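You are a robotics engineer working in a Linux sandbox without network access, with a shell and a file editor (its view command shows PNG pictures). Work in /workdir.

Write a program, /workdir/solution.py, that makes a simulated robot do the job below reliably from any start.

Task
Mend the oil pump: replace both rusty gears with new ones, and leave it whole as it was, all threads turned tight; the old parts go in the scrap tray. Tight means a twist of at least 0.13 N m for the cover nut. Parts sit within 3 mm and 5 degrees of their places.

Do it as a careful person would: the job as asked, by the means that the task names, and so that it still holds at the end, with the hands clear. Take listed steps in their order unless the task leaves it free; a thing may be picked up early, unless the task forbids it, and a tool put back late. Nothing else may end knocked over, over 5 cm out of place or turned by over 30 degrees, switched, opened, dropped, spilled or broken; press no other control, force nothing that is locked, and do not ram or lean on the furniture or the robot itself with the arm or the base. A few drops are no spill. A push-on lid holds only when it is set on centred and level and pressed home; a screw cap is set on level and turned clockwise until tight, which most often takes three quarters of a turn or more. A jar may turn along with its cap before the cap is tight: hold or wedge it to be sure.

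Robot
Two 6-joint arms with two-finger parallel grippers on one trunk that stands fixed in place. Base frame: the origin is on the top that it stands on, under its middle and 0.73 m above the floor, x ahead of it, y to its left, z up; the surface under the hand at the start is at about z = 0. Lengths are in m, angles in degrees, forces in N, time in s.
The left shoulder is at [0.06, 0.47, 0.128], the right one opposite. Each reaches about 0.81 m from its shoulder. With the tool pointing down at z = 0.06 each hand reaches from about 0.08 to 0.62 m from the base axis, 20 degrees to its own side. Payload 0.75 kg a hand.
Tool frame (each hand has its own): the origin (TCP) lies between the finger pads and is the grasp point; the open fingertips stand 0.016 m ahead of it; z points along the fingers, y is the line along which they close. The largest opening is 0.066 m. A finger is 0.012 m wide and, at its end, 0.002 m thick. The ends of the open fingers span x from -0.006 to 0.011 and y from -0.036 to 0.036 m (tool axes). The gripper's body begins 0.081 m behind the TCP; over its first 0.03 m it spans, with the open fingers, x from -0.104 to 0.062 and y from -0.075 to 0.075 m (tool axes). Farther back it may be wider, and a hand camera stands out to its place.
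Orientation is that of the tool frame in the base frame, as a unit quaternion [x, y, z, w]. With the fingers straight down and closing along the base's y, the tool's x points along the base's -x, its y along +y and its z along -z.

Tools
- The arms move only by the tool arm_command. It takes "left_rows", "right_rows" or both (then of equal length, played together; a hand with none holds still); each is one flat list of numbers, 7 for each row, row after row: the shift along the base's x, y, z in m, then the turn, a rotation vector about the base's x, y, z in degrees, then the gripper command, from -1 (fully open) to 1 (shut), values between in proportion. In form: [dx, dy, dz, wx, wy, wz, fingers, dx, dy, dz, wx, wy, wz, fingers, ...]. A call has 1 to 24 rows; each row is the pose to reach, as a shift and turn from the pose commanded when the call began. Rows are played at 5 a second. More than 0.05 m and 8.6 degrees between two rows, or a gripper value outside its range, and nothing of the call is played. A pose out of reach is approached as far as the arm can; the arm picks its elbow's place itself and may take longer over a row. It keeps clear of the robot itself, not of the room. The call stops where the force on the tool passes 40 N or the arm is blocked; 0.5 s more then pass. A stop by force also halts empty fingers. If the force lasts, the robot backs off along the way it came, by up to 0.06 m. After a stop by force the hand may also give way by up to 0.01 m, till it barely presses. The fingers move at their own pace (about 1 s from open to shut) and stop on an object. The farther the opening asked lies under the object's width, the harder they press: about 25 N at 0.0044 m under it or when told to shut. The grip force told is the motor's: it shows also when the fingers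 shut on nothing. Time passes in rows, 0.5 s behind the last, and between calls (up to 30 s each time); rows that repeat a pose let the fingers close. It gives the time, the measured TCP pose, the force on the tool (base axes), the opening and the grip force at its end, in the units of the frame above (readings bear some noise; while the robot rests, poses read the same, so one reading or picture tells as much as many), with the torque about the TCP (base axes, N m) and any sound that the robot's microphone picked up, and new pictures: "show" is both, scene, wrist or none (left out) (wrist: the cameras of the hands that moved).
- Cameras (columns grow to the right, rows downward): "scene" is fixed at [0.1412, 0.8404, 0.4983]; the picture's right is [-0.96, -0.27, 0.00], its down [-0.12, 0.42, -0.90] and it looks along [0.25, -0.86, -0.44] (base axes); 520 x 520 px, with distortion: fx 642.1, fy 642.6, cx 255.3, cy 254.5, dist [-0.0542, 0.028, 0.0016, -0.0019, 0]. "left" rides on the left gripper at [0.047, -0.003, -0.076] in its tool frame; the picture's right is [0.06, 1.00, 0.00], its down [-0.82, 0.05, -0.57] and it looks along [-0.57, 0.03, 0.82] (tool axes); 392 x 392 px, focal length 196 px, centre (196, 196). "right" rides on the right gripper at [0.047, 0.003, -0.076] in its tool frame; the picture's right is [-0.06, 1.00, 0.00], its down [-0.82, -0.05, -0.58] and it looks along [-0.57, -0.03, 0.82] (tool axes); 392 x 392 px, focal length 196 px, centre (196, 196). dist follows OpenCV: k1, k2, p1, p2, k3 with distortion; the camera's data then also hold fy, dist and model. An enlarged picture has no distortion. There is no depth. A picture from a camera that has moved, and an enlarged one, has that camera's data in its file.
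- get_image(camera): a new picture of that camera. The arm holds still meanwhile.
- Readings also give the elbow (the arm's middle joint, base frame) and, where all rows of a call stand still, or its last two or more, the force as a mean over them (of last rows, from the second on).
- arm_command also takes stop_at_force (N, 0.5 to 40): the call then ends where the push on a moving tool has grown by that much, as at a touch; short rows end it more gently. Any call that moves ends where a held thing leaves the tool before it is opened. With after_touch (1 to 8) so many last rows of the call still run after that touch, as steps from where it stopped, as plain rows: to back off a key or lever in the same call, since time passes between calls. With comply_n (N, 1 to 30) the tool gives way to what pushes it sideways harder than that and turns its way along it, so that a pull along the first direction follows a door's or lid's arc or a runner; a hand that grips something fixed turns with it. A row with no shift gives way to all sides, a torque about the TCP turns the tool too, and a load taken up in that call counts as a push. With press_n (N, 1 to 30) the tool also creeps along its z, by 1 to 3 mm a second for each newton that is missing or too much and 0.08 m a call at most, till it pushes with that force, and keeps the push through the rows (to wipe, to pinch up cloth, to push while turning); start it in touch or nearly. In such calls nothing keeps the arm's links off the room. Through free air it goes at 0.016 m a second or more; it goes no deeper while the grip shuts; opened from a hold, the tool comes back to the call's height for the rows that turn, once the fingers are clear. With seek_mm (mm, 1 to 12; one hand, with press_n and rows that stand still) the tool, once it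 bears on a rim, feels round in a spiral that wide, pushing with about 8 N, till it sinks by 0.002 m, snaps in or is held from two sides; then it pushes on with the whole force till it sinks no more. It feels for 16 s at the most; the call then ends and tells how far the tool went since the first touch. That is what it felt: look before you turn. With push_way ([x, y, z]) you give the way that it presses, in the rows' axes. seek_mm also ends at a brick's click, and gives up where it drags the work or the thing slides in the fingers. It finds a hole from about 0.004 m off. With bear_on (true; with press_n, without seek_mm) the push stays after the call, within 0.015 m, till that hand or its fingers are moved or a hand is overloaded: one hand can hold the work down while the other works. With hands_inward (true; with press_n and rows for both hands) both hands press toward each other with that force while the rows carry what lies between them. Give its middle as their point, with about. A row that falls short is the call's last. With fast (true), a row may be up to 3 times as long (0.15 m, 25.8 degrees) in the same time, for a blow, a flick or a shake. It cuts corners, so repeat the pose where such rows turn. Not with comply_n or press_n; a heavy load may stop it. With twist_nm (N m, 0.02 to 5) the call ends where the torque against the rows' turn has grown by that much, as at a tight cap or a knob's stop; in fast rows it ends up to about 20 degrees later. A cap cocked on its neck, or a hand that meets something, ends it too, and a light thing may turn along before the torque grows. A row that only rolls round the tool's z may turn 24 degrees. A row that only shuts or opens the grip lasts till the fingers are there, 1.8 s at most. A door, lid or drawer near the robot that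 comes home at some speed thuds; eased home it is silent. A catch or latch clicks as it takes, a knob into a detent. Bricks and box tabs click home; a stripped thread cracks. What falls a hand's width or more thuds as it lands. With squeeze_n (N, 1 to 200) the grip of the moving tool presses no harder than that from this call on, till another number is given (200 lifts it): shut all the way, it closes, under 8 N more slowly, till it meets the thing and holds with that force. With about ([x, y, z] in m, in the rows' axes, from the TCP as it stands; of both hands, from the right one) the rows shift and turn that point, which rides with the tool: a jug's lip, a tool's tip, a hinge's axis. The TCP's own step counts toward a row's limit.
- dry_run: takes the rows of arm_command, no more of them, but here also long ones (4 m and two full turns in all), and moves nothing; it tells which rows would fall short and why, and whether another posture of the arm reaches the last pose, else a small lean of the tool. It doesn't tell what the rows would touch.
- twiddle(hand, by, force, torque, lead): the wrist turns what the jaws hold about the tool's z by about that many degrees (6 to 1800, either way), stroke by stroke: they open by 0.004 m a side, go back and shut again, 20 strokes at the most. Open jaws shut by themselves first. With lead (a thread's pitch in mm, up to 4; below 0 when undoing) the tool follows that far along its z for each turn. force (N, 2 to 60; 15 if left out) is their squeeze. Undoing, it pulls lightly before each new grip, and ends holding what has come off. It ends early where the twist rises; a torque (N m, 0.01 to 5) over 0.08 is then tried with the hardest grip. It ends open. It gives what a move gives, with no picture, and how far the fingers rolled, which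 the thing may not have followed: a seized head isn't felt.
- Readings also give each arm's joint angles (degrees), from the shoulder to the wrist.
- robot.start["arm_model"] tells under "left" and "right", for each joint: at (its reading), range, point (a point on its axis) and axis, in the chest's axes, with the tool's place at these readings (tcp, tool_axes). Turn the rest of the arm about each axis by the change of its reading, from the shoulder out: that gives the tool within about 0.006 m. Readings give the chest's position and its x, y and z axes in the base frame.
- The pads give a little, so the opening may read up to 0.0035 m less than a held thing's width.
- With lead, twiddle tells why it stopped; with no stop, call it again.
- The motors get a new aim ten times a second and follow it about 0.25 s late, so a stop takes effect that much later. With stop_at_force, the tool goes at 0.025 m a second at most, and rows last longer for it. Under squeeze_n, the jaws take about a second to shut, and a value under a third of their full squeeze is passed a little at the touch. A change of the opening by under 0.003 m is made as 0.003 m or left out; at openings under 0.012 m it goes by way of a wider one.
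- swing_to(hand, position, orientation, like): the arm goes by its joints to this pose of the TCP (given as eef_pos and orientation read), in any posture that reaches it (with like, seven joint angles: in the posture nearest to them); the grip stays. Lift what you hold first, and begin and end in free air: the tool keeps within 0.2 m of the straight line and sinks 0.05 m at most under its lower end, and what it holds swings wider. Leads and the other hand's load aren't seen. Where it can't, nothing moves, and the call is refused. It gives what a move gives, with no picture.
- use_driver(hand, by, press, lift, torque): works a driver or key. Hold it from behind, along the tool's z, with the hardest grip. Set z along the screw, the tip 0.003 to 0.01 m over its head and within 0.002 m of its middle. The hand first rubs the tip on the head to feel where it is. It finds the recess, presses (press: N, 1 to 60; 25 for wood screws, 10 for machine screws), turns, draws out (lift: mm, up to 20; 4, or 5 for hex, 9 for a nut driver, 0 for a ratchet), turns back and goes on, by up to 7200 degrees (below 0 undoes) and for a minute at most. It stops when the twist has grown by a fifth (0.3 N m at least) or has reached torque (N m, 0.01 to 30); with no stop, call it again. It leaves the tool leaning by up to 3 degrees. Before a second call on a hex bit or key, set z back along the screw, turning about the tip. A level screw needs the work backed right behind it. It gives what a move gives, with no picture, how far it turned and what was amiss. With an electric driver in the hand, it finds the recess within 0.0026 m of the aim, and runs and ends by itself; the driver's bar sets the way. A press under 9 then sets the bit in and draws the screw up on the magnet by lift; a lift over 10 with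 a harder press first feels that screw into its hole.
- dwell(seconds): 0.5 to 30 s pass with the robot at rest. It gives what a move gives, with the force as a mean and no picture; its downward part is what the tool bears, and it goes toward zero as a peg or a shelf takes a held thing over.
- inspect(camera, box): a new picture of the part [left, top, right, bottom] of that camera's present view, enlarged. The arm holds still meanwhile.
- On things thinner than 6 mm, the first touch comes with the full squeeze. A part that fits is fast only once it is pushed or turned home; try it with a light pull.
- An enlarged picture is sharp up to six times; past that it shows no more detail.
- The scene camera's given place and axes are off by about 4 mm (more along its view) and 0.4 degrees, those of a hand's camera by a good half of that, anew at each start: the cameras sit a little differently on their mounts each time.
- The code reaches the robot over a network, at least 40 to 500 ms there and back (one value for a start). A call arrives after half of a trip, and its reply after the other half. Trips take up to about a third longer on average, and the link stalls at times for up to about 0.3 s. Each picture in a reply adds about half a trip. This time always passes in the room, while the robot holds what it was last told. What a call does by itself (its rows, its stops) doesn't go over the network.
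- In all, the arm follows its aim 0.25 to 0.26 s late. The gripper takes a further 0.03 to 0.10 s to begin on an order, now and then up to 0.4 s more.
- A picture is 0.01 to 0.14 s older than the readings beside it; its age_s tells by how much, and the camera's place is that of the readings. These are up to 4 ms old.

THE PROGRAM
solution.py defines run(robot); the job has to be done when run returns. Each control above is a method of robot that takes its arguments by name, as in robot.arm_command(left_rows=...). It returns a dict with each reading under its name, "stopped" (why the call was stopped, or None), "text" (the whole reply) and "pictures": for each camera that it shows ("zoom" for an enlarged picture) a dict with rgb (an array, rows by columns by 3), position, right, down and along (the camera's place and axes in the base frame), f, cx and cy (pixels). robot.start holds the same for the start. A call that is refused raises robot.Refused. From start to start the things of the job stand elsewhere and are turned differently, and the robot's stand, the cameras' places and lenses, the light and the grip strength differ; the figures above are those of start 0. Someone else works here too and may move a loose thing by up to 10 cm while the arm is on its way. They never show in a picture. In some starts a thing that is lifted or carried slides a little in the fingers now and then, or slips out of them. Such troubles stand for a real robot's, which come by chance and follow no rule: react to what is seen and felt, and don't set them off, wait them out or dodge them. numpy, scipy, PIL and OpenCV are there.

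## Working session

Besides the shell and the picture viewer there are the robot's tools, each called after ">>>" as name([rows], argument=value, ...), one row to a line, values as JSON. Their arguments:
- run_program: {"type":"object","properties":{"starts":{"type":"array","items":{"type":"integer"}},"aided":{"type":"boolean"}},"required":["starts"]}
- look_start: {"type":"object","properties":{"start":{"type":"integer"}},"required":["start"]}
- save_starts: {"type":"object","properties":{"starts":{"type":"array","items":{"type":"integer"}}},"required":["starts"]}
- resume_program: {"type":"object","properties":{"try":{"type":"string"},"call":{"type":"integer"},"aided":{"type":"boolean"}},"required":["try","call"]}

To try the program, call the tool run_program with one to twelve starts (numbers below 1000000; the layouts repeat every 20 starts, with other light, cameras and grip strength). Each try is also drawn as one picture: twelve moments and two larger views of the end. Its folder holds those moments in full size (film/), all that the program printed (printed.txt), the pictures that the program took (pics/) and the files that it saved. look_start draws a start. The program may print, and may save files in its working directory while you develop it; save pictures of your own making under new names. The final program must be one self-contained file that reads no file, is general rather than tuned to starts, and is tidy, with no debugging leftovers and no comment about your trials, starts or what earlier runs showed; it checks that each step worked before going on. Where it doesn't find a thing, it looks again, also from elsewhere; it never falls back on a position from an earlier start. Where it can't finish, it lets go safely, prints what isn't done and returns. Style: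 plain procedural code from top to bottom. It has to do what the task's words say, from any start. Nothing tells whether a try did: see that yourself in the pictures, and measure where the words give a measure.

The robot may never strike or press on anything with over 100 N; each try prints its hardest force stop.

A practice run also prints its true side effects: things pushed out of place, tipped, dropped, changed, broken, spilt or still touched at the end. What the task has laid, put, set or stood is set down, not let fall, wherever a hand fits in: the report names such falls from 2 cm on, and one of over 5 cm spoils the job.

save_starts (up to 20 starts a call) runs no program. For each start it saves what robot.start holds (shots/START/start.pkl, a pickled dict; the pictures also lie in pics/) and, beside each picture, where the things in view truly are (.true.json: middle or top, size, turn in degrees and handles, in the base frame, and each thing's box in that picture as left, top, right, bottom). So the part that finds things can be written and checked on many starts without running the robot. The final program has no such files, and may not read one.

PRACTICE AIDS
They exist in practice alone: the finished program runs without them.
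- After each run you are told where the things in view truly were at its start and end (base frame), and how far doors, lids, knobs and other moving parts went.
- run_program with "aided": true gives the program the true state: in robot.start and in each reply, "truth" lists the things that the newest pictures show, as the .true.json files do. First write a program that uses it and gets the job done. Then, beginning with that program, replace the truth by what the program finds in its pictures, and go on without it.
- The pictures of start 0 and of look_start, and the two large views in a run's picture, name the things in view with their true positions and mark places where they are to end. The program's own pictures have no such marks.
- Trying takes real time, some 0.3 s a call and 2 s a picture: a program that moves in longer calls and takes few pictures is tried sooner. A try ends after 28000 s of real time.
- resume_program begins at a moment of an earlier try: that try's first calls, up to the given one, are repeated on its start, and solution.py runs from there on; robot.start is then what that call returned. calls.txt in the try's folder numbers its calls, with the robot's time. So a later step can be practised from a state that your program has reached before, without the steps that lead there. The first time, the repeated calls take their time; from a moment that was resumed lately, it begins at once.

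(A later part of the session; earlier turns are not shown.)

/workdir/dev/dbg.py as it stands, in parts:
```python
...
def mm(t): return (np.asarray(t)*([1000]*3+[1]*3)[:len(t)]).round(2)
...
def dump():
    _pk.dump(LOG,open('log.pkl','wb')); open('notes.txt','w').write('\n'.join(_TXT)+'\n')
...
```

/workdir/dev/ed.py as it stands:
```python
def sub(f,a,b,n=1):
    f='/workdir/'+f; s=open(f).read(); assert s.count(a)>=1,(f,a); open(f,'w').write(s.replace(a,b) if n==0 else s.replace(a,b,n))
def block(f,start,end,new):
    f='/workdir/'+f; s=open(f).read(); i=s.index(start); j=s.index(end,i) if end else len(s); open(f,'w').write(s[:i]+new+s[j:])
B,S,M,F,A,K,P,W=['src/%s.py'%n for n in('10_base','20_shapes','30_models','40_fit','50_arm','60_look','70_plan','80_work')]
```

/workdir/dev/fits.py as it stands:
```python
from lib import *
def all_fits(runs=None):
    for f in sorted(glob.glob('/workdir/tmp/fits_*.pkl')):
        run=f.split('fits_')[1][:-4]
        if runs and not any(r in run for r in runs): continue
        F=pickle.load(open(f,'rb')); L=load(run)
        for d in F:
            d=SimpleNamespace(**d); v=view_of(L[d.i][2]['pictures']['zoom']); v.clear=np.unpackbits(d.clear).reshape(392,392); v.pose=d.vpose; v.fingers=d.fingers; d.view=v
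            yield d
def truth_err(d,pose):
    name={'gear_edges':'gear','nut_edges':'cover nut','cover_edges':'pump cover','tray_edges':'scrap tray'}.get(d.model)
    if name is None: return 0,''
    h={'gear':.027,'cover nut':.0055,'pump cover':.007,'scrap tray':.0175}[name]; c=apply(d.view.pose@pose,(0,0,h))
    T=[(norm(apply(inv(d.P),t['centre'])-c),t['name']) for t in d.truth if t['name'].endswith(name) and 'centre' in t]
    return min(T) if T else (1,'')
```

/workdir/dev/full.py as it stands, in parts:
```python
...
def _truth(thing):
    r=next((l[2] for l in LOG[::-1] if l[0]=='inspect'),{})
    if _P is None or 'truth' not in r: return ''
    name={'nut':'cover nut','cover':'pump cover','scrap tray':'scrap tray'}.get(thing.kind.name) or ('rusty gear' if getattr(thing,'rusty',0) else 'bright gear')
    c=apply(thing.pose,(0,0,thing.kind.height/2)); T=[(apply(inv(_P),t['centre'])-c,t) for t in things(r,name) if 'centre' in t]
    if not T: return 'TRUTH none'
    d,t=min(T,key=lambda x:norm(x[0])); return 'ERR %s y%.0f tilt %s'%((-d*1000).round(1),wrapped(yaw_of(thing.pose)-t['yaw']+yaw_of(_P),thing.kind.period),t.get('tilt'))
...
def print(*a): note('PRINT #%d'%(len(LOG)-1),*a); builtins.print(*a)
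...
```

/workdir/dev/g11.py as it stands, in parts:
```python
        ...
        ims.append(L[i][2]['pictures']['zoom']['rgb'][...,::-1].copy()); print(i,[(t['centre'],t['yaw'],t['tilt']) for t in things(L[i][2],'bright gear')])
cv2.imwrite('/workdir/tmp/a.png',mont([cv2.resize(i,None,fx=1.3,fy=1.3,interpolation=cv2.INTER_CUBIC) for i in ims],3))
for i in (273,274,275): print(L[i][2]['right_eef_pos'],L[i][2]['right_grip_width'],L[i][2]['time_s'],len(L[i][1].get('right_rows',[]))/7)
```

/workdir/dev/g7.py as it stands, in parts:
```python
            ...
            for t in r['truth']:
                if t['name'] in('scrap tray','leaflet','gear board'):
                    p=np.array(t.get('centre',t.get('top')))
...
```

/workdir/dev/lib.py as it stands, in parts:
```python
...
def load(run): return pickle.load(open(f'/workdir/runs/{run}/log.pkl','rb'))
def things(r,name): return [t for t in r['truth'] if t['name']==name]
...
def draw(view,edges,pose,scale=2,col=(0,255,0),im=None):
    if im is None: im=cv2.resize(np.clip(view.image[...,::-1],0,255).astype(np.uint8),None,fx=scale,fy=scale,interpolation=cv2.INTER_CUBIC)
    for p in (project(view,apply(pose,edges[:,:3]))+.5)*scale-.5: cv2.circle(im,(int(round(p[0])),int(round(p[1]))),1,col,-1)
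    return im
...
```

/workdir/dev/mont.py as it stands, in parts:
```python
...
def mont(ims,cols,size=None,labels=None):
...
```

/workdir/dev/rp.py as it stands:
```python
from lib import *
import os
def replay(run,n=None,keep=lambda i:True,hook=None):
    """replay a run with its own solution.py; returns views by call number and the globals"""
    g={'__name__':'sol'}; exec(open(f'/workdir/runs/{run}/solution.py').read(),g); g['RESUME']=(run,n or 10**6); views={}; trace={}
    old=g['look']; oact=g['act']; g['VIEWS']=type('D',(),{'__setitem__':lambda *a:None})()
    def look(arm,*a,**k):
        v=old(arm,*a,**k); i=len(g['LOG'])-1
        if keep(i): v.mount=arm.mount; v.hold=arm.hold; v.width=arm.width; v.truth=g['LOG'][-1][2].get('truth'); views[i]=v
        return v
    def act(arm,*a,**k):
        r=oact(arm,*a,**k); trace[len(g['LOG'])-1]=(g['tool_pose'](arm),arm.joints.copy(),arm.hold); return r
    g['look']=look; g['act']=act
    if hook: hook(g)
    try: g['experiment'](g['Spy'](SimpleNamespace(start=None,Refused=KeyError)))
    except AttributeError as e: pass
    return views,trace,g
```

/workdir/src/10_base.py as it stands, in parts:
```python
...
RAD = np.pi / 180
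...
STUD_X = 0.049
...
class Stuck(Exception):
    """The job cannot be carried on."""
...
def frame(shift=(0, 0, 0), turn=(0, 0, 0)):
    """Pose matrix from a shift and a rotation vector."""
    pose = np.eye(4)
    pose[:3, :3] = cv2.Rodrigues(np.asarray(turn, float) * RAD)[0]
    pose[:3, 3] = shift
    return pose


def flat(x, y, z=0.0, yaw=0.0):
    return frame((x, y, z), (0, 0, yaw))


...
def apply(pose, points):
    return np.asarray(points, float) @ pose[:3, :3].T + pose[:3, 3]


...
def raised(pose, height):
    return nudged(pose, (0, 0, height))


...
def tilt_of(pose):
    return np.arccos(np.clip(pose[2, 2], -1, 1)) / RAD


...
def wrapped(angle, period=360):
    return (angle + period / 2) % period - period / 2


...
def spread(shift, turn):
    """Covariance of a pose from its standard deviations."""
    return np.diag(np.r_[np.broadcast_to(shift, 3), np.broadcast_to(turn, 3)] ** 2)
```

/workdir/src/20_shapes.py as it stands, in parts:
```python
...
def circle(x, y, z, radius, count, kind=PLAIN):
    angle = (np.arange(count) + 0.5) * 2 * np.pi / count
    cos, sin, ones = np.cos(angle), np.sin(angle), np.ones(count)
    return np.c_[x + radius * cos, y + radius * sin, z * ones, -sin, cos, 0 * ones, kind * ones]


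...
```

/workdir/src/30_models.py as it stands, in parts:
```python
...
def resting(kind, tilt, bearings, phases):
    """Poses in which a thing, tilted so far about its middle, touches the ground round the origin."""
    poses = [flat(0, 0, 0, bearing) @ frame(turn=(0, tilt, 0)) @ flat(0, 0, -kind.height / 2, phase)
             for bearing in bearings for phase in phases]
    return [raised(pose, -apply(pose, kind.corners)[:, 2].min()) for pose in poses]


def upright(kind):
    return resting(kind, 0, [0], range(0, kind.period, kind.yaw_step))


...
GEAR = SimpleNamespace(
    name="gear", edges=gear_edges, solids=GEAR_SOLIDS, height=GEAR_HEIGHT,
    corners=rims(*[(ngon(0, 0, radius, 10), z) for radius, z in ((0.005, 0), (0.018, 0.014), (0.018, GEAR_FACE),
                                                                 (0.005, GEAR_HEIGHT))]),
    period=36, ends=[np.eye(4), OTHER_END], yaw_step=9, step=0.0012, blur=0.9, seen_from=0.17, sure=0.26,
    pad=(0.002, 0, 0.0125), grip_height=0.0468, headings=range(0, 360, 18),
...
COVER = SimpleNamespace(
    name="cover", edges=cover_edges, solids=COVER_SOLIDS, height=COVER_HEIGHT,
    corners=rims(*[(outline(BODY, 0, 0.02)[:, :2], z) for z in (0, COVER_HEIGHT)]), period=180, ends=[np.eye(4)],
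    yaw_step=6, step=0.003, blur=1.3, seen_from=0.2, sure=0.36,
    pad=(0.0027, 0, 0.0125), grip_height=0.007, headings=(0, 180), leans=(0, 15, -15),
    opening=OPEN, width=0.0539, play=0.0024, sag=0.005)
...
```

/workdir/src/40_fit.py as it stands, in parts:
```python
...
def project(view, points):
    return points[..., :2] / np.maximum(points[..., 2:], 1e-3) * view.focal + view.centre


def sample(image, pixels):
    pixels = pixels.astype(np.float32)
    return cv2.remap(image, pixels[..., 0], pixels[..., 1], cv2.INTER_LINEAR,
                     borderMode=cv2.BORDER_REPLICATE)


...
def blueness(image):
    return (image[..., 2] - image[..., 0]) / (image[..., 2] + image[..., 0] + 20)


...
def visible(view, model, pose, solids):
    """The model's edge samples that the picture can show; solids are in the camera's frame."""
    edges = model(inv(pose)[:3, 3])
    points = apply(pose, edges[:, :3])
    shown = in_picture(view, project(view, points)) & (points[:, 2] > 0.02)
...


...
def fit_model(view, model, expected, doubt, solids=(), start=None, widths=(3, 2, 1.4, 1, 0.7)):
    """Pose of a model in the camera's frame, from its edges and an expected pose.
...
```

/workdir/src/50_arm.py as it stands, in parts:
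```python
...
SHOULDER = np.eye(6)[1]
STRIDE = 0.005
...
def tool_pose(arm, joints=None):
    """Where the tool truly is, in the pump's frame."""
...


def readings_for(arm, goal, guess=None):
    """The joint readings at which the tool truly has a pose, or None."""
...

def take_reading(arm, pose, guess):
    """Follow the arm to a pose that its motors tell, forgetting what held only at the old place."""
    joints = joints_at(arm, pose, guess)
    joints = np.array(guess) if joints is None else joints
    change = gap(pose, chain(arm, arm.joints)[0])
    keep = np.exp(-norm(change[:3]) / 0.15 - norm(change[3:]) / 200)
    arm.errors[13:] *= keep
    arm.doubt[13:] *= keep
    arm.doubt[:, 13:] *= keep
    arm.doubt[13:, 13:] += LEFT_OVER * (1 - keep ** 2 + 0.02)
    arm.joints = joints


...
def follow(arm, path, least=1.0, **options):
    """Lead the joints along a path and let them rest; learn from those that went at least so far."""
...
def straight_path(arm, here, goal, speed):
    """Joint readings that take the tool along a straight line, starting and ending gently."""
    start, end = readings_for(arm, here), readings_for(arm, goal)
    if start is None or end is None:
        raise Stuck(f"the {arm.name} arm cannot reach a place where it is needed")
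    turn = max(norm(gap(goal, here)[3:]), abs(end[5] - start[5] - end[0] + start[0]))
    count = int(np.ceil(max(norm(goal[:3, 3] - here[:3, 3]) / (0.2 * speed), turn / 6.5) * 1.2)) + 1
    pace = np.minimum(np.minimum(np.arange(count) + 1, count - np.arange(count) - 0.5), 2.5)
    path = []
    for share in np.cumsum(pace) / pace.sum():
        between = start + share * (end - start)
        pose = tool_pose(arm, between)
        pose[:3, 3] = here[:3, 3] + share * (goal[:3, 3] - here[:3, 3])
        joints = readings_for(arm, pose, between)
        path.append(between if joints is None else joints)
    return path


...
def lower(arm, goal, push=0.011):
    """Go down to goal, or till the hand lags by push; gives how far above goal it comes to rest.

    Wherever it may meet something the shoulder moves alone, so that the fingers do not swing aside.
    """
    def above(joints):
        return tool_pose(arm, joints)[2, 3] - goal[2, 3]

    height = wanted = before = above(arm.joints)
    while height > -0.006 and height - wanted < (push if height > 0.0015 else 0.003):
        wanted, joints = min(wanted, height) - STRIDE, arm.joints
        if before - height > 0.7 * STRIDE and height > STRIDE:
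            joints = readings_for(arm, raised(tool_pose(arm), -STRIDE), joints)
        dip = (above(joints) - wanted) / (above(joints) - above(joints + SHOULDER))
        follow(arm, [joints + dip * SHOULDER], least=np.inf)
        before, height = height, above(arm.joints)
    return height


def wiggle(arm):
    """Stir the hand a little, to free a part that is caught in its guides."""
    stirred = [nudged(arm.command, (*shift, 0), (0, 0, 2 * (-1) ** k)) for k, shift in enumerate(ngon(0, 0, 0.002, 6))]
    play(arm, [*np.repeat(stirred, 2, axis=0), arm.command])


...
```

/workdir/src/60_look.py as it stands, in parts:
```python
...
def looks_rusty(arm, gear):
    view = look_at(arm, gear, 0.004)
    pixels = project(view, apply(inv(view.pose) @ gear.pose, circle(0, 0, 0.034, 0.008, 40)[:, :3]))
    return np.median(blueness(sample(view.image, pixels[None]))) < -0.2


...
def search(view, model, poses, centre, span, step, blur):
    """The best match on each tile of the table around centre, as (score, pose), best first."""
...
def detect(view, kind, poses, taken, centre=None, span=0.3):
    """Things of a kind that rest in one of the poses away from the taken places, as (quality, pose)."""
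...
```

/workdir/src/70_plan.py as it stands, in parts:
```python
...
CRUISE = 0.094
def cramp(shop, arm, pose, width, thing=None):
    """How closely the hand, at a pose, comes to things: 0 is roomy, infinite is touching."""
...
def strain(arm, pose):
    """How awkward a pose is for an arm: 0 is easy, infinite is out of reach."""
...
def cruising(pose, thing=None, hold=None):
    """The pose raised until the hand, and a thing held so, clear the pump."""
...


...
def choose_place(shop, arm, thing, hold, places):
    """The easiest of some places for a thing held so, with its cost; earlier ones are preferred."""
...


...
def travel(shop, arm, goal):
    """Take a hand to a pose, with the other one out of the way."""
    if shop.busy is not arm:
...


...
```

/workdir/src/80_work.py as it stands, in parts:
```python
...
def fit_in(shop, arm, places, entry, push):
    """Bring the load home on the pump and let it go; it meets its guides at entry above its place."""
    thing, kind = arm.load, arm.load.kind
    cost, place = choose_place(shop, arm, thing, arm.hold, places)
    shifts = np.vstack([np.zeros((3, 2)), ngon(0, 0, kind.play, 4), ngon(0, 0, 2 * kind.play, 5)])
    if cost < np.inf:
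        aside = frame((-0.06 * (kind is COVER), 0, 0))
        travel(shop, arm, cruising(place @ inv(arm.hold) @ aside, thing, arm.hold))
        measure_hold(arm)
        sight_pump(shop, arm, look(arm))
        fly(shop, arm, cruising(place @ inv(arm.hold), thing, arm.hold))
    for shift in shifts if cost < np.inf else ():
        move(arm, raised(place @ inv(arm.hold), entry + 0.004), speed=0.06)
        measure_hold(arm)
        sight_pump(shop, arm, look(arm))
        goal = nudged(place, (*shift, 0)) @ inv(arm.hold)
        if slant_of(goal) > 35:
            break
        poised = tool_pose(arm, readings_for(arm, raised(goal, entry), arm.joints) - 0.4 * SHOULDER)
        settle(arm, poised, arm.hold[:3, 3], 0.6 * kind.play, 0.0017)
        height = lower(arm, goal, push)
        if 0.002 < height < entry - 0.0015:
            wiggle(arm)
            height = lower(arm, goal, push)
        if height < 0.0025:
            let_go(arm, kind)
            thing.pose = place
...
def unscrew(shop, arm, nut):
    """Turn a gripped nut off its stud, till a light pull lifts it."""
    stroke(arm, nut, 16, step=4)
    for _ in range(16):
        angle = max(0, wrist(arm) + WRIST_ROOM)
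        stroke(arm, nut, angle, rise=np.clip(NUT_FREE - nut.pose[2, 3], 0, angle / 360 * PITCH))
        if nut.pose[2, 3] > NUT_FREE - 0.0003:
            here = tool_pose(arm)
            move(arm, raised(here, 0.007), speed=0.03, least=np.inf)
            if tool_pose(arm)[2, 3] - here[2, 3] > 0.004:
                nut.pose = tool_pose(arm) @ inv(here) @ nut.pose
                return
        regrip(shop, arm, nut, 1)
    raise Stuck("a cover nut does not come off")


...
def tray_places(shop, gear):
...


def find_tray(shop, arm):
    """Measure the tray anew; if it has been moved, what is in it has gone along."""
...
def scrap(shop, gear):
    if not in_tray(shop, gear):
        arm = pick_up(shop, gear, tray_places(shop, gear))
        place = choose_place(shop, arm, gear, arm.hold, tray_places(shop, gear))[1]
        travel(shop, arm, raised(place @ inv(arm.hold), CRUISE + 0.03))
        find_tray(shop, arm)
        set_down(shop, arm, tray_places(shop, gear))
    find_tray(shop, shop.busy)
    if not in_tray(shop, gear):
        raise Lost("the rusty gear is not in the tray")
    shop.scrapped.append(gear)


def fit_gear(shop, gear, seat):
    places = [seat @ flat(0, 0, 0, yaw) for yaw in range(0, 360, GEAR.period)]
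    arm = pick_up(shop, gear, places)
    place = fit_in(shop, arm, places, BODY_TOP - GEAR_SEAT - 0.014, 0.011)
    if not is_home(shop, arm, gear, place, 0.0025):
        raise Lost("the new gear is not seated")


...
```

View /workdir/runs/016_start8/film.png

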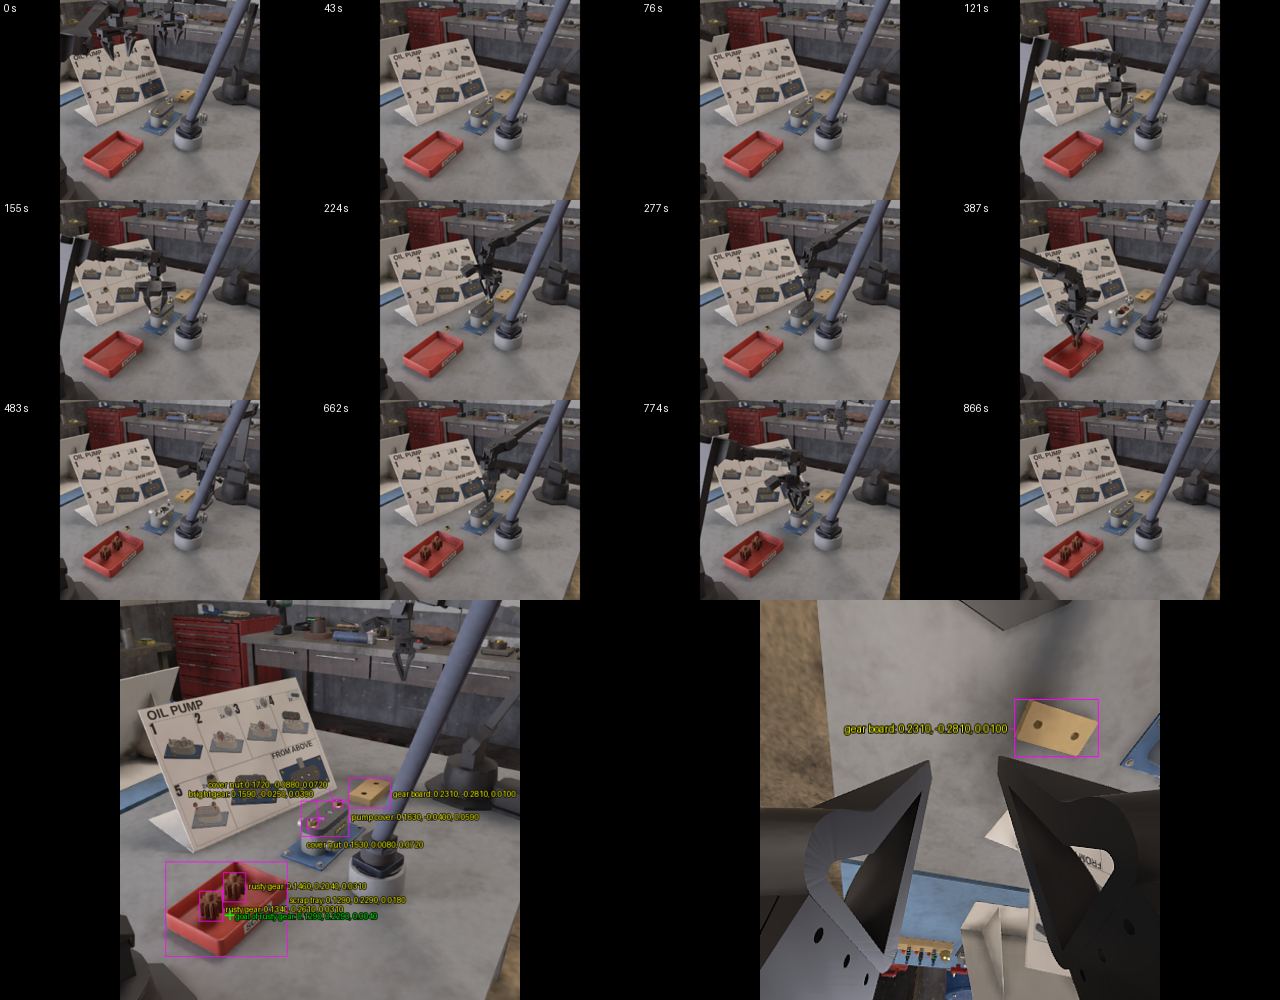

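```bash
cd /workdir; grep -n "" runs/016_start8/notes.txt | awk -F'#' '{print}' | sed -n '/#18[0-9] /,/#215 /p' | cut -c1-200 | head -50; echo; grep -E "stroke -2 |stroke -[0-9]+ .*" runs/016_start8/notes.txt | tail -42 | cut -c1-170
```

```text
119:#180 t334 fly r (-1.9 1.1 112.7) h180 lean0 q[76, 20, 86, -2, 76, -30] miss [-0.8 -1.2 -3.6 -0.4  0.   0.2] calls 1 
120:#181 t334 sight_pump True 0.71 moved [ 0.5  0.3  0.4 -0.   0.   0.1] 
121:#182 t334 recognise cover True 0.67 (-0.1 -0.0 52.1 y0.1 t0.1) ERR [-0.1 -0.   0.1] y0 tilt 0 
122:#184 t337 recognise cover True 0.65 (-0.6 -0.1 52.1 y0.0 t0.1) ERR [-0.6 -0.1  0.1] y0 tilt 0 
123:#185 t339 settle True calls 1 miss [-0.8  0.1  0.2 -0.1  0.2 -0.1] 
124:#186 t340 take_hold r (-3.1 -0.4 71.4) h180 lean0 q[76, 22, 90, -2, 70, -30] w53.8 F[0.0, 0.6, -0.2] M[0.04, -0.12, 0.0] 
125:#188 t342 measure_hold True 0.67 change [ 0.5 -0.2 -0.2  0.  -0.2  0.2] (-0.0 -0.3 95.1 y0.0 t0.3) ERR [-0.2 -1.3  0.1] y0 tilt 1 
126:#188 t342 lift r (-3.1 -0.5 114.1) h-180 lean1 q[77, 20, 85, -2, 78, -30] w53.8 F[3.1, 9.3, -1.7] M[-0.21, 0.11, -0.02] 
127:#190 t348 fly r (223.5 -90.2 40.5) h-180 lean1 q[72, -15, 146, -2, 52, -35] miss [-1.5 -0.  -1.5  0.   0.4 -0.4] calls 2 
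128:#191 t348 measure_hold True 0.61 change [ 0.1 -0.  -0.1  0.1  0.2 -0. ] (226.7 -90.0 21.7 y0.4 t0.6) ERR [-3.7 -1.4  2.7] y-1 tilt 1 
129:# 195 STOPPED stopped in row 3 (right hand): the force on the tool passed its limit at 40 N (the readings are from after the stop); the commanded pose is now the measured one
130:# 195 arm_command stops so far: 1, the hardest at 40 N
131:# 195 arm_command stopped in row 3 (right hand): the force on the tool passed its limit at 40 N (the readings are from after the stop); the commanded pose is now the measured one
132:# 196 dwell stops so far: 1, the hardest at 40 N
133:# 197 arm_command stops so far: 1, the hardest at 40 N
134:#197 t356 lower above 1.6 calls 5 miss [-3.3  0.7 -1.6  1.3  4.1  0.7] w53.8 F[-2.4, -8.8, 28.0] M[0.45, -0.67, -0.13] 
135:# 198 arm_command stops so far: 1, the hardest at 40 N
136:# 199 arm_command stops so far: 1, the hardest at 40 N
137:# 200 arm_command stops so far: 1, the hardest at 40 N
138:#201 t360 recognise cover True 0.58 (229.2 -90.1 0.4 y-1.2 t0.1) ERR [-2.1 -1.3  0.4] y-0 tilt 0 
139:#201 t360 attempt DONE cpu 2.4
140:===== 201 scrap gear
141:#201 t360 choose_grip left slant 0 cpu 1.7
142:# 202 arm_command stops so far: 1, the hardest at 40 N
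143:#202 t366 fly r (414.0 20.4 279.2) h109 lean0 q[9, -27, 107, -1, 102, -27] miss [ 1.9 -3.  -0.7 -0.3  0.1 -0.1] calls 1 
144:# 203 arm_command stops so far: 1, the hardest at 40 N
145:#203 t371 fly l (-12.3 -0.7 110.2) h-0 lean0 q[78, 33, 64, 1, 85, 0] miss [-1.   0.7 -1.1 -0.1 -0.2  0.3] calls 1 
146:#204 t371 sight_pump True 0.71 moved [ 0.5 -0.6  0.  -0.   0.2 -0. ] 
147:#205 t371 recognise gear True 0.56 (-15.0 0.0 12.3 y0.2 t0.1) ERR [ 0.1 -0.9  0.3] y0 tilt 0 
148:# 206 arm_command stops so far: 1, the hardest at 40 N
149:#207 t374 recognise gear True 0.62 (-14.2 0.2 12.1 y0.2 t0.1) ERR [ 0.9 -0.7  0.1] y0 tilt 0 
150:# 208 arm_command stops so far: 1, the hardest at 40 N
151:#208 t375 settle True calls 1 miss [-0.1  0.2  1.2 -0.2 -0.7  0.1] 
152:# 209 arm_command stops so far: 1, the hardest at 40 N
153:#209 t376 take_hold l (-12.1 0.1 70.3) h0 lean1 q[78, 35, 69, 1, 79, 1] w10.9 F[-0.2, 0.7, 0.2] M[0.08, -0.03, 0.0] cpu 2.3
154:# 210 arm_command stops so far: 1, the hardest at 40 N
155:#211 t379 measure_hold True 0.68 change [ 0.3  0.   0.5 -0.   0.6 -0.1] (-14.3 0.8 90.1 y0.2 t1.0) ERR [-0.6  0.2 -0.9] y0 tilt 1 
156:#211 t379 lift l (-11.4 0.6 148.8) h-0 lean1 q[78, 34, 56, 0, 94, 0] w10.9 F[0.0, 0.2, -3.5] M[-0.12, 0.07, -0.01] 
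157:# 212 arm_command stops so far: 1, the hardest at 40 N
158:#212 t382 fly l (-241.3 31.4 185.7) h-2 lean0 q[71, -13, 113, 0, 83, -8] miss [ 0.6  1.3  1.  -0.1  0.1  0. ] calls 1 
159:#213 t382 recognise scrap tray True 0.78 (-269.0 20.7 0.1 y-0.0 t0.0) ERR [ 1.4  1.7 -0.4] y-0 tilt 0 
160:# 214 arm_command stops so far: 1, the hardest at 40 N
161:#214 t385 fly l (-237.3 32.3 82.0) h-0 lean0 q[71, -6, 126, 0, 62, -7] miss [ 0.1  0.3  0.9  0.  -0.2  0.1] calls 1 
162:#215 t385 measure_hold True 0.69 change [ 0.1 -0.  -0.1  0.   0.   0.1] (-239.2 32.4 23.1 y-0.1 t0.3) ERR [2.5 1.8 0.1] y-0 tilt 0 

#382 t593 stroke -153 z74.3 r (51.2 -0.6 94.4) h-3 lean2 q[73, 14, 99, -1, 72, 149] w15.8 F[-2.3, -9.8, 2.9] M[0.25, -0.32, 0.06] 
#393 t611 stroke -301 z73.7 r (52.6 0.3 94.3) h-4 lean2 q[73, 13, 100, -1, 71, 150] w16.2 F[0.3, -4.4, 2.4] M[0.19, -0.35, 0.08] 
#401 t625 stroke -301 z72.6 r (52.2 -0.0 93.8) h-4 lean1 q[73, 13, 101, -1, 70, 150] w16.2 F[-0.5, -4.2, 0.7] M[0.14, -0.27, 0.07] 
#406 t635 stroke -300 z71.3 r (51.6 0.4 91.8) h-4 lean0 q[73, 13, 101, -2, 69, 150] w16.2 F[1.4, -3.3, -0.2] M[0.02, -0.22, 0.1] 
#411 t645 stroke -299 z70.1 r (52.3 0.3 90.4) h-4 lean1 q[73, 13, 101, -2, 69, 150] w16.2 F[1.0, -1.8, 1.0] M[-0.05, -0.2, 0.1] 
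#417 t656 stroke -300 z68.8 r (51.1 -0.2 88.5) h-3 lean1 q[73, 13, 101, -2, 68, 150] w16.2 F[-0.5, -4.5, 0.1] M[0.05, -0.18, 0.08] 
#422 t666 stroke -258 z67.5 r (50.7 1.6 87.2) h39 lean2 q[74, 13, 101, -3, 68, 108] w16.2 F[2.4, -0.6, 0.2] M[0.06, -0.11, 0.09] 
#430 t687 stroke -282 z66.5 r (50.9 1.0 87.0) h27 lean1 q[73, 13, 101, -2, 68, 119] w16.2 F[-0.5, 1.6, 2.3] M[-0.23, 0.06, -0.16] 
#431 t688 stroke -2 z66.5 r (50.8 1.0 87.0) h27 lean1 q[73, 13, 101, -2, 68, 119] w15.8 F[-0.5, -0.5, 6.6] M[-0.11, 0.1, 0.08] 
#432 t689 stroke -2 z66.5 r (50.8 0.9 87.0) h26 lean1 q[73, 13, 101, -2, 68, 121] w16.2 F[1.6, 4.1, 1.8] M[-0.05, -0.09, 0.22] 
#433 t690 stroke -2 z66.5 r (50.6 0.8 87.0) h24 lean1 q[73, 13, 101, -2, 68, 122] w16.2 F[-0.5, 0.5, -0.2] M[0.11, -0.04, 0.29] 
#434 t691 stroke -2 z66.5 r (50.6 0.6 87.0) h22 lean1 q[73, 13, 101, -2, 68, 125] w16.2 F[1.2, 0.7, -0.4] M[-0.1, 0.17, 0.31] 
#478 t751 stroke -119 z74.3 l (-51.7 -0.9 94.8) h-151 lean1 q[78, 26, 79, 1, 79, -150] w16.2 F[-1.1, 4.1, 9.6] M[0.34, -0.07, 0.04] 
#487 t766 stroke -295 z73.2 l (-50.5 -0.8 94.0) h-149 lean1 q[77, 25, 81, 2, 76, -150] w15.8 F[-0.3, -4.8, 9.6] M[0.4, -0.18, -0.01] 
#493 t778 stroke -300 z72.2 l (-50.3 -1.4 92.7) h-150 lean0 q[78, 25, 81, 1, 76, -149] w15.8 F[0.3, -3.5, 1.0] M[-0.22, -0.21, 0.03] 
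#498 t788 stroke -300 z70.7 l (-50.0 -1.4 91.0) h-150 lean0 q[78, 25, 81, 1, 76, -149] w15.8 F[-0.2, -1.1, 2.1] M[-0.3, -0.09, 0.04] 
#504 t799 stroke -300 z69.6 l (-50.9 -1.7 89.3) h-150 lean1 q[78, 25, 81, 1, 75, -149] w16.2 F[1.1, -7.4, 2.8] M[-0.21, -0.05, -0.01] 
#509 t810 stroke -300 z68.3 l (-52.4 -2.4 88.4) h-150 lean0 q[78, 26, 81, 1, 76, -149] w15.8 F[0.5, -7.6, 5.2] M[0.15, 0.05, 0.05] 
#514 t820 stroke -268 z67.2 l (-49.7 -2.7 87.9) h-118 lean1 q[78, 26, 81, 0, 76, -117] w16.2 F[1.2, -8.1, 3.9] M[0.11, 0.06, 0.04] 
#521 t842 stroke -272 z66.1 l (-51.4 -1.8 85.8) h-150 lean0 q[78, 26, 81, 0, 76, -149] w16.2 F[-0.9, -0.7, 1.6] M[-0.28, -0.09, 0.02] 
#529 t854 stroke -301 z66.0 l (-50.5 2.4 86.3) h128 lean0 q[77, 26, 81, 1, 75, 128] w16.2 F[0.9, -1.1, 0.6] M[-0.14, 0.1, -0.22] 
#530 t855 stroke -2 z66.0 l (-50.5 2.4 86.3) h128 lean0 q[77, 26, 81, 1, 75, 128] w16.2 F[-1.1, -0.3, -0.2] M[-0.27, -0.07, 0.11] 
#531 t856 stroke -2 z66.0 l (-50.5 2.5 86.3) h127 lean0 q[77, 26, 82, 1, 75, 127] w16.2 F[0.4, -3.0, -0.4] M[-0.01, 0.07, 0.24] 
#532 t857 stroke -2 z66.0 l (-50.5 2.6 86.3) h126 lean0 q[77, 26, 81, 1, 75, 125] w16.2 F[0.4, -1.5, 0.4] M[0.07, 0.08, 0.35] 
```

```bash
cd /workdir; cat > dev/h1.py <<'E'
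from lib import *
import sys,re
for d in sorted(glob.glob('/workdir/runs/%s_*/log.pkl'%sys.argv[1])):
    run=d.split('/')[-2]; L=load(run); N=open(d.replace('log.pkl','notes.txt')).read().split('\n')
    cv=things(L[0][2],'pump cover')[0]; P=flat(*cv['centre'][:2],0,cv['yaw'])
    marks=[int(l.split()[1]) for l in N if l.startswith('=====') and 'fit_nut' in l]+[len(L)]
    for a,b,x in zip(marks,marks[1:],(STUD_X,-STUD_X)):
        seq=[]
        for i in range(a,b):
            for t in (things(L[i][2],'cover nut') if L[i][0]=='inspect' and 'truth' in L[i][2] else []):
                c=apply(inv(P),t['centre'])
                if norm(c[:2]-(x,0))<0.004:
                    s='%.0f/%.0f'%(c[2]*1000,wrapped(t['yaw']-cv['yaw']))
                    if not seq or seq[-1]!=s: seq.append(s)
        tw=[l.split('M[')[1].split(',')[2].strip(' ]') for l in N if ' stroke -2 ' in l and a<=int(l.split()[0][1:])<b]
        print(run,' '.join(seq),'|',' '.join(tw))
E
cd dev; python3 h1.py 016; python3 h1.py 015 2>&1 | cut -c1-250
```

```text
016_start45 100/0 92/0 81/0 80/-149 79/-90 78/-29 77/31 75/91 74/151 73/-96 72/-4 | 0.12 0.26 0.33
016_start45 102/-149 87/-149 81/-149 80/37 79/97 78/158 77/-143 75/-83 74/-23 73/112 72/-144 72/178 | 0.18 0.26 0.3
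016_start53 101/-1 92/0 81/0 80/-152 79/-91 78/-32 77/30 75/88 74/148 73/-76 72/28 72/-21 | 0.06 0.27 0.3
016_start53 100/0 91/0 81/0 80/-145 79/-87 78/-26 77/35 75/95 74/154 73/-96 72/-6 | 0.06 0.23 0.37 0.37
016_start8 100/0 92/0 81/0 80/-153 79/-93 78/-34 77/26 75/87 74/147 73/-111 72/-6 | 0.08 0.22 0.29 0.31
016_start8 103/0 92/0 81/-1 80/-124 79/-59 78/1 77/60 75/120 74/-180 73/-87 72/1 72/-23 | 0.11 0.24 0.35
015_start42 98/-1 90/-1 72/-2 | 
015_start42 100/150 91/149 72/145 | 
015_start45 102/120 91/120 90/120 72/103 | 
015_start45 99/150 91/151 72/146 72/147 | 
015_start56 100/0 91/0 72/-5 | 
015_start56 97/-90 90/-90 89/-90 88/-90 72/-97 | 
```

```bash
cd /workdir; cat > dev/h2.py <<'E'
from lib import *
import sys,re
# report loose things whose true place changes without having been gripped
for d in sorted(sum([glob.glob('/workdir/runs/%s_*/log.pkl'%a) for a in sys.argv[1:]],[])):
    run=d.split('/')[-2]; L=load(run); out=[]
    if 'truth' not in L[0][2]: continue
    N=open(d.replace('log.pkl','notes.txt')).read().split('\n')
    end=([int(l.split()[1]) for l in N if l.startswith('=====') and 'fit_gear' in l]+[len(L)])[0]
    for name,last in(('bright gear',end+3),('scrap tray',len(L)),('gear board',len(L)),('leaflet',len(L))):
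        seen=[]
        for i in range(min(last,len(L))):
            if L[i][0] not in('inspect','start'): continue
            for t in things(L[i][2],name):
                c=np.array(t['centre'])
                if all(norm(c-s)>0.004 for _,s in seen): seen.append((i,c))
        if len(seen)>(2 if name=='bright gear' else 1): out.append((name,[(i,s.tolist()) for i,s in seen]))
    print(run,len(L),out)
E
cd dev; python3 h2.py 013 014 015 016
```

```text
013_start20 17 []
013_start21 17 []
013_start23 17 []
013_start24 17 []
013_start25 17 []
013_start26 17 []
013_start27 17 []
013_start28 17 []
013_start29 17 []
013_start30 17 []
013_start31 17 []
014_start13 58 []
014_start16 55 []
014_start3 62 []
014_start6 445 []
015_start41 304 []
015_start42 502 []
015_start43 298 []
015_start45 560 []
015_start53 295 []
015_start56 653 []
016_start19 338 []
016_start45 574 []
016_start53 541 []
016_start8 539 []
```

```bash
cd /workdir; python3 - <<'E'
import sys; sys.path.insert(0,'dev')
from ed import *
block(A,"    height = wanted = before = above(arm.joints)","def wiggle",'''    height = wanted = before = above(arm.joints)
    softness = min(1, (height - above(arm.joints + SHOULDER)) / (0.5 * RAD))
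    stride, push = STRIDE * softness, push * softness ** 1.5
    while height > -0.006 and height - wanted < (push if height > 0.0015 else 0.003 * softness):
        wanted, joints = min(wanted, height) - stride, arm.joints
        if before - height > 0.7 * stride and height > stride:
            joints = reach(arm, raised(tool_pose(arm), -stride), joints)
        dip = (above(joints) - wanted) / (above(joints) - above(joints + SHOULDER))
        follow(arm, [joints + dip * SHOULDER], least=np.inf)
        before, height = height, above(arm.joints)
    return height


''')
sub(A,"def take_reading(",'''def reach(arm, goal, guess=None):
    joints = readings_for(arm, goal, guess)
    if joints is None:
        raise Stuck(f"the {arm.name} arm cannot reach a place where it is needed")
    return joints


def take_reading(''')
sub(A,'''    start, end = readings_for(arm, here), readings_for(arm, goal)
    if start is None or end is None:
        raise Stuck(f"the {arm.name} arm cannot reach a place where it is needed")
''','''    start, end = reach(arm, here), reach(arm, goal)
''')
sub(W,"readings_for(arm, raised(goal, entry), arm.joints)","reach(arm, raised(goal, entry), arm.joints)")
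sub(W,'''        aside = frame((-0.06 * (kind is COVER), 0, 0))
        travel(shop, arm, cruising(place @ inv(arm.hold) @ aside, thing, arm.hold))
''','''        asides = [(-0.06, 0, 0), (-0.02, 0.05, 0), (-0.02, -0.05, 0)] if kind is COVER else []
        peeks = [cruising(place @ inv(arm.hold) @ frame(aside), thing, arm.hold) for aside in [*asides, (0, 0, 0)]]
        travel(shop, arm, min(peeks, key=lambda pose: strain(arm, pose) + cramp(shop, arm, pose, arm.width, thing) > 6))
''')
sub(W,'''        place = choose_place(shop, arm, gear, arm.hold, tray_places(shop, gear))[1]
        travel(shop, arm, raised(place @ inv(arm.hold), CRUISE + 0.03))
        find_tray(shop, arm)
''','''        cost, place = choose_place(shop, arm, gear, arm.hold, tray_places(shop, gear))
        if cost < np.inf:
            travel(shop, arm, raised(place @ inv(arm.hold), CRUISE + 0.02))
        find_tray(shop, arm)
''')
E
cat > dev/h3.py <<'E'
from fits import *
import collections
R=collections.defaultdict(list)
for d in all_fits():
    if d.model!='gear_edges': continue
    e,name=truth_err(d,d.result if hasattr(d,'result') else d.pose)
    if e>0.006: continue
    pose=d.result if hasattr(d,'result') else d.pose
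    px=project(d.view,apply(pose,circle(0,0,0.034,0.008,40)[:,:3]))
    R[(d.run if hasattr(d,'run') else '',name)].append(float(np.median(blueness(sample(d.view.image,px[None])))))
for k in sorted(R): print(k,len(R[k]),np.round([min(R[k]),np.median(R[k]),max(R[k])],2))
E
cat dev/g4.py; cd dev; python3 h3.py
```

```text
from rp import *
import inspect as _i
run=sys.argv[1]; out=[]
def hook(g):
    old=g['fit_model']
    def fm(view,model,expected,doubt,solids=(),start=None,widths=(3,2,1.4,1,.7)):
        r=old(view,model,expected,doubt,solids,start,widths)
        callers=[f.function for f in _i.stack()[1:6] if f.function!='g']
        who=next((c for c in callers if c in('recognise','measure_hold','sight_pump','detect')),None)
        if who: out.append(dict(run=run,i=len(g['LOG'])-1,who=who,model=model.__name__,expected=expected,doubt=doubt,solids=solids,start=start,widths=widths,res=r,focal=view.focal,centre=view.centre,clear=np.packbits(view.clear),vpose=view.pose,fingers=view.fingers,truth=g['LOG'][-1][2].get('truth'),P=g['_P']))
        return r
    g['fit_model']=fm
try: replay(run,None,keep=lambda i:False,hook=hook)
except Exception as e: print(run,repr(e))
pickle.dump(out,open(f'/workdir/tmp/fits_{run}.pkl','wb')); print(run,len(out))Traceback (most recent call last):
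  File "/workdir/dev/h3.py", line 6, in <module>
    e,name=truth_err(d,d.result if hasattr(d,'result') else d.pose)
                                                            ^^^^^^
AttributeError: 'types.SimpleNamespace' object has no attribute 'pose'. Did you mean: 'vpose'?
```

```bash
cd /workdir; sed -i "s/d.result if hasattr(d,'result') else d.pose/d.res[0]/g" dev/h3.py; cd dev; python3 h3.py
```

```text
('014_start13', 'bright gear') 7 [-0.03 -0.02 -0.01]
('014_start16', 'bright gear') 11 [-0.04 -0.04 -0.02]
('014_start3', 'bright gear') 9 [-0.04 -0.    0.02]
('014_start6', 'bright gear') 15 [-0.02 -0.01  0.  ]
('014_start6', 'rusty gear') 10 [-0.29 -0.28 -0.02]
('015_start41', 'bright gear') 39 [-0.02  0.    0.01]
('015_start41', 'rusty gear') 10 [-0.34 -0.28 -0.27]
('015_start42', 'bright gear') 28 [-0.02 -0.01  0.02]
('015_start42', 'rusty gear') 11 [-0.29 -0.27 -0.23]
('015_start43', 'bright gear') 21 [-0.03 -0.01  0.  ]
('015_start43', 'rusty gear') 10 [-0.31 -0.29 -0.26]
('015_start45', 'bright gear') 34 [-0.07 -0.04  0.06]
('015_start45', 'rusty gear') 10 [-0.27 -0.25 -0.24]
('015_start53', 'bright gear') 21 [-0.01  0.02  0.06]
('015_start53', 'rusty gear') 10 [-0.24 -0.23 -0.22]
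('015_start56', 'bright gear') 31 [-0.02 -0.01  0.02]
('015_start56', 'rusty gear') 10 [-0.31 -0.29 -0.27]
```

```bash
cd /workdir; sed -i 's/pixels\[None\]))) < -0.2$/pixels[None]))) < -0.14/' src/60_look.py; grep -n "0.14" src/60_look.py; cat > dev/h4.py <<'E'
from rp import *
import time
views,trace,g=replay('015_start53',None,keep=lambda i:i>=274)
P=g['_P']; ims=[]
for i,v in views.items():
    v.tensors={}
    T=[t for t in v.truth if t['name']=='bright gear']
    t0=time.time()
    poses=upright(GEAR)+resting(GEAR,90,range(0,180,10),[18])
    r=detect(v,GEAR,poses,[])
    print(i,'%.1fs'%(time.time()-t0),[(mm(apply(inv(P),t['centre'])).round().tolist(),t.get('tilt')) for t in T],[(round(q,2),mm(apply(p,(0,0,.027))).round().tolist(),round(tilt_of(p))) for q,p in r])
    im=draw(v,np.zeros((0,7)),np.eye(4),1)
    for q,p in r: im=draw(v,visible(v,gear_edges,inv(v.pose)@p,v.fingers)[::2],inv(v.pose)@p,1,im=im)
    ims.append(im)
cv2.imwrite('/workdir/tmp/a.png',mont(ims[:12],4))
E
cd dev; python3 h4.py
```

```text
107:    return np.median(blueness(sample(view.image, pixels[None]))) < -0.14
the gear slipped out of the fingers; looking for it
Stopped: no hand can get at the gear. Not done: fit a new gear; put the cover back; tighten a cover nut; tighten a cover nut.
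t 553.3 calls 295
279 15.5s [([-15.0, 1.0, 39.0], 0), ([339.0, -143.0, 18.0], 90)] [(np.float64(0.14), [343.0, -141.0, 17.0], 92), (np.float64(0.13), [343.0, -141.0, 17.0], 92)]
281 15.1s [([-15.0, 1.0, 39.0], 0), ([339.0, -143.0, 18.0], 90)] [(np.float64(0.09), [298.0, 9.0, 21.0], 92), (np.float64(0.08), [298.0, 4.0, 16.0], 92), (np.float64(0.07), [-6.0, 5.0, 16.0], 93)]
284 15.9s [([-15.0, 1.0, 39.0], 0), ([339.0, -143.0, 18.0], 90)] [(np.float64(0.05), [628.0, -74.0, 19.0], 91), (np.float64(0.05), [626.0, -75.0, 20.0], 90)]
288 10.8s [([-15.0, 1.0, 39.0], 0), ([339.0, -143.0, 18.0], 90)] [(np.float64(0.06), [507.0, -208.0, 18.0], 93), (np.float64(0.06), [615.0, -81.0, 17.0], 84)]
290 15.8s [([-15.0, 1.0, 39.0], 0), ([339.0, -143.0, 18.0], 90)] [(np.float64(0.1), [208.0, 38.0, 10.0], 88), (np.float64(0.08), [293.0, 38.0, 10.0], 88), (np.float64(0.07), [274.0, 38.0, 13.0], 87), (np.float64(0.06), [291.0, 63.0, 18.0], 87)]
292 15.6s [([-15.0, 1.0, 39.0], 0), ([339.0, -143.0, 18.0], 90)] [(np.float64(0.05), [78.0, -209.0, 14.0], 93)]
```

View /workdir/tmp/a.png

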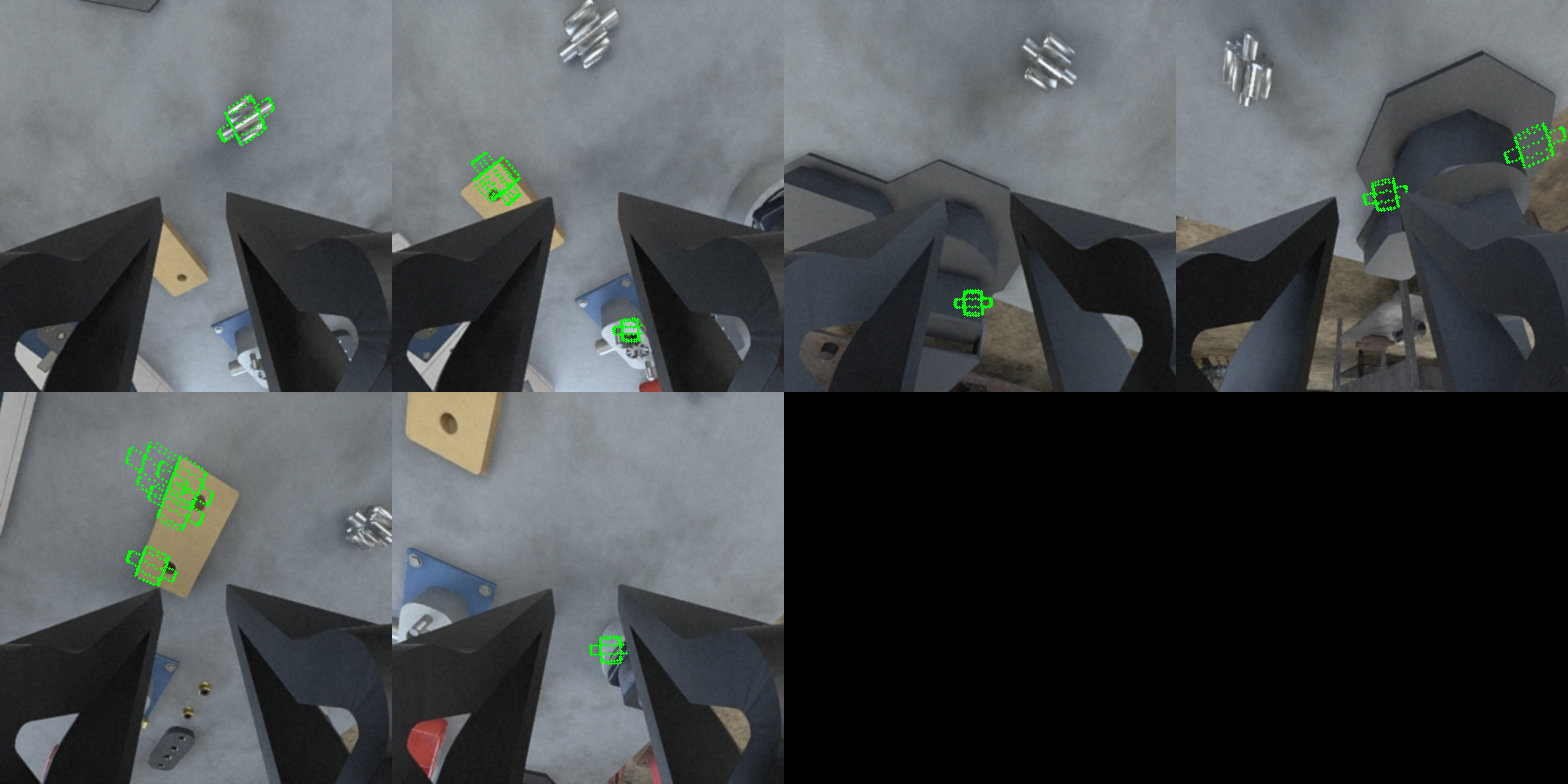

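```bash
cd /workdir; cat > dev/h5.py <<'E'
from rp import *
import time,os
if not os.path.exists('/workdir/tmp/lying.pkl'):
    views,trace,g=replay('015_start53',None,keep=lambda i:i>=274)
    pickle.dump((views,g['_P']),open('/workdir/tmp/lying.pkl','wb'))
views,P=pickle.load(open('/workdir/tmp/lying.pkl','rb')); ims=[]
for i in (279,281,284,288,290):
    v=views[i]; v.tensors={}
    poses=resting(GEAR,90,range(0,180,10),[18])
    hits=search(v,gear_edges,poses,v.pose[:2,3],0.3,GEAR.step,GEAR.blur)
    d=[norm(apply(p,(0,0,.027))[:2]-(0.341,-0.142)) for s,p in hits]
    print(i,'dist %.2f'%norm(v.pose[:3,3]-(0.341,-0.142,0.018)),[(k,round(float(hits[k][0]),2),round(d[k]*1000)) for k in range(len(hits)) if k<4 or d[k]<0.02])
    for k in range(len(hits)):
        if d[k]<0.012:
            pose,_,f=fit_model(v,gear_edges,inv(v.pose)@hits[k][1],spread([0.003,0.003,0.006],[2,2,8]),v.fingers,widths=(1.4,1,.7)); print('   fit',round(f,2))
            e=visible(v,gear_edges,pose,v.fingers); px=project(v,apply(pose,e[:,:3])); c=px.mean(0); s=4; size=400
            im=cv2.warpAffine(np.clip(v.image[...,::-1],0,255).astype(np.uint8),np.array([[s,0,size/2-s*c[0]],[0,s,size/2-s*c[1]]]),(size,size),flags=cv2.INTER_CUBIC)
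            ims.append(im.copy())
            for p in (px-c)*s+size/2: cv2.circle(im,(int(round(p[0])),int(round(p[1]))),1,(0,255,0),-1)
            ims.append(im); break
cv2.imwrite('/workdir/tmp/a.png',mont(ims,4))
E
cd dev; python3 h5.py
```

```text
the gear slipped out of the fingers; looking for it
Stopped: no hand can get at the gear. Not done: fit a new gear; put the cover back; tighten a cover nut; tighten a cover nut.
t 553.3 calls 295
279 dist 0.29 [(0, 0.31, 2), (1, 0.29, 2), (2, 0.24, 13), (3, 0.23, 326), (14, 0.13, 5)]
   fit 0.44
281 dist 0.28 [(0, 0.31, 159), (1, 0.28, 151), (2, 0.27, 374), (3, 0.25, 18), (4, 0.25, 11), (5, 0.25, 15), (6, 0.24, 9)]
   fit 0.07
284 dist 0.29 [(0, 0.25, 11), (1, 0.24, 253), (2, 0.24, 292), (3, 0.23, 291), (8, 0.21, 18), (11, 0.18, 17)]
   fit 0.15
288 dist 0.28 [(0, 0.26, 10), (1, 0.24, 281), (2, 0.24, 146), (3, 0.23, 179), (7, 0.22, 14), (10, 0.21, 14), (25, 0.17, 17)]
   fit 0.14
290 dist 0.33 [(0, 0.32, 224), (1, 0.29, 192), (2, 0.28, 186), (3, 0.26, 211), (14, 0.21, 19), (16, 0.2, 11), (19, 0.18, 20)]
   fit 0.1
```

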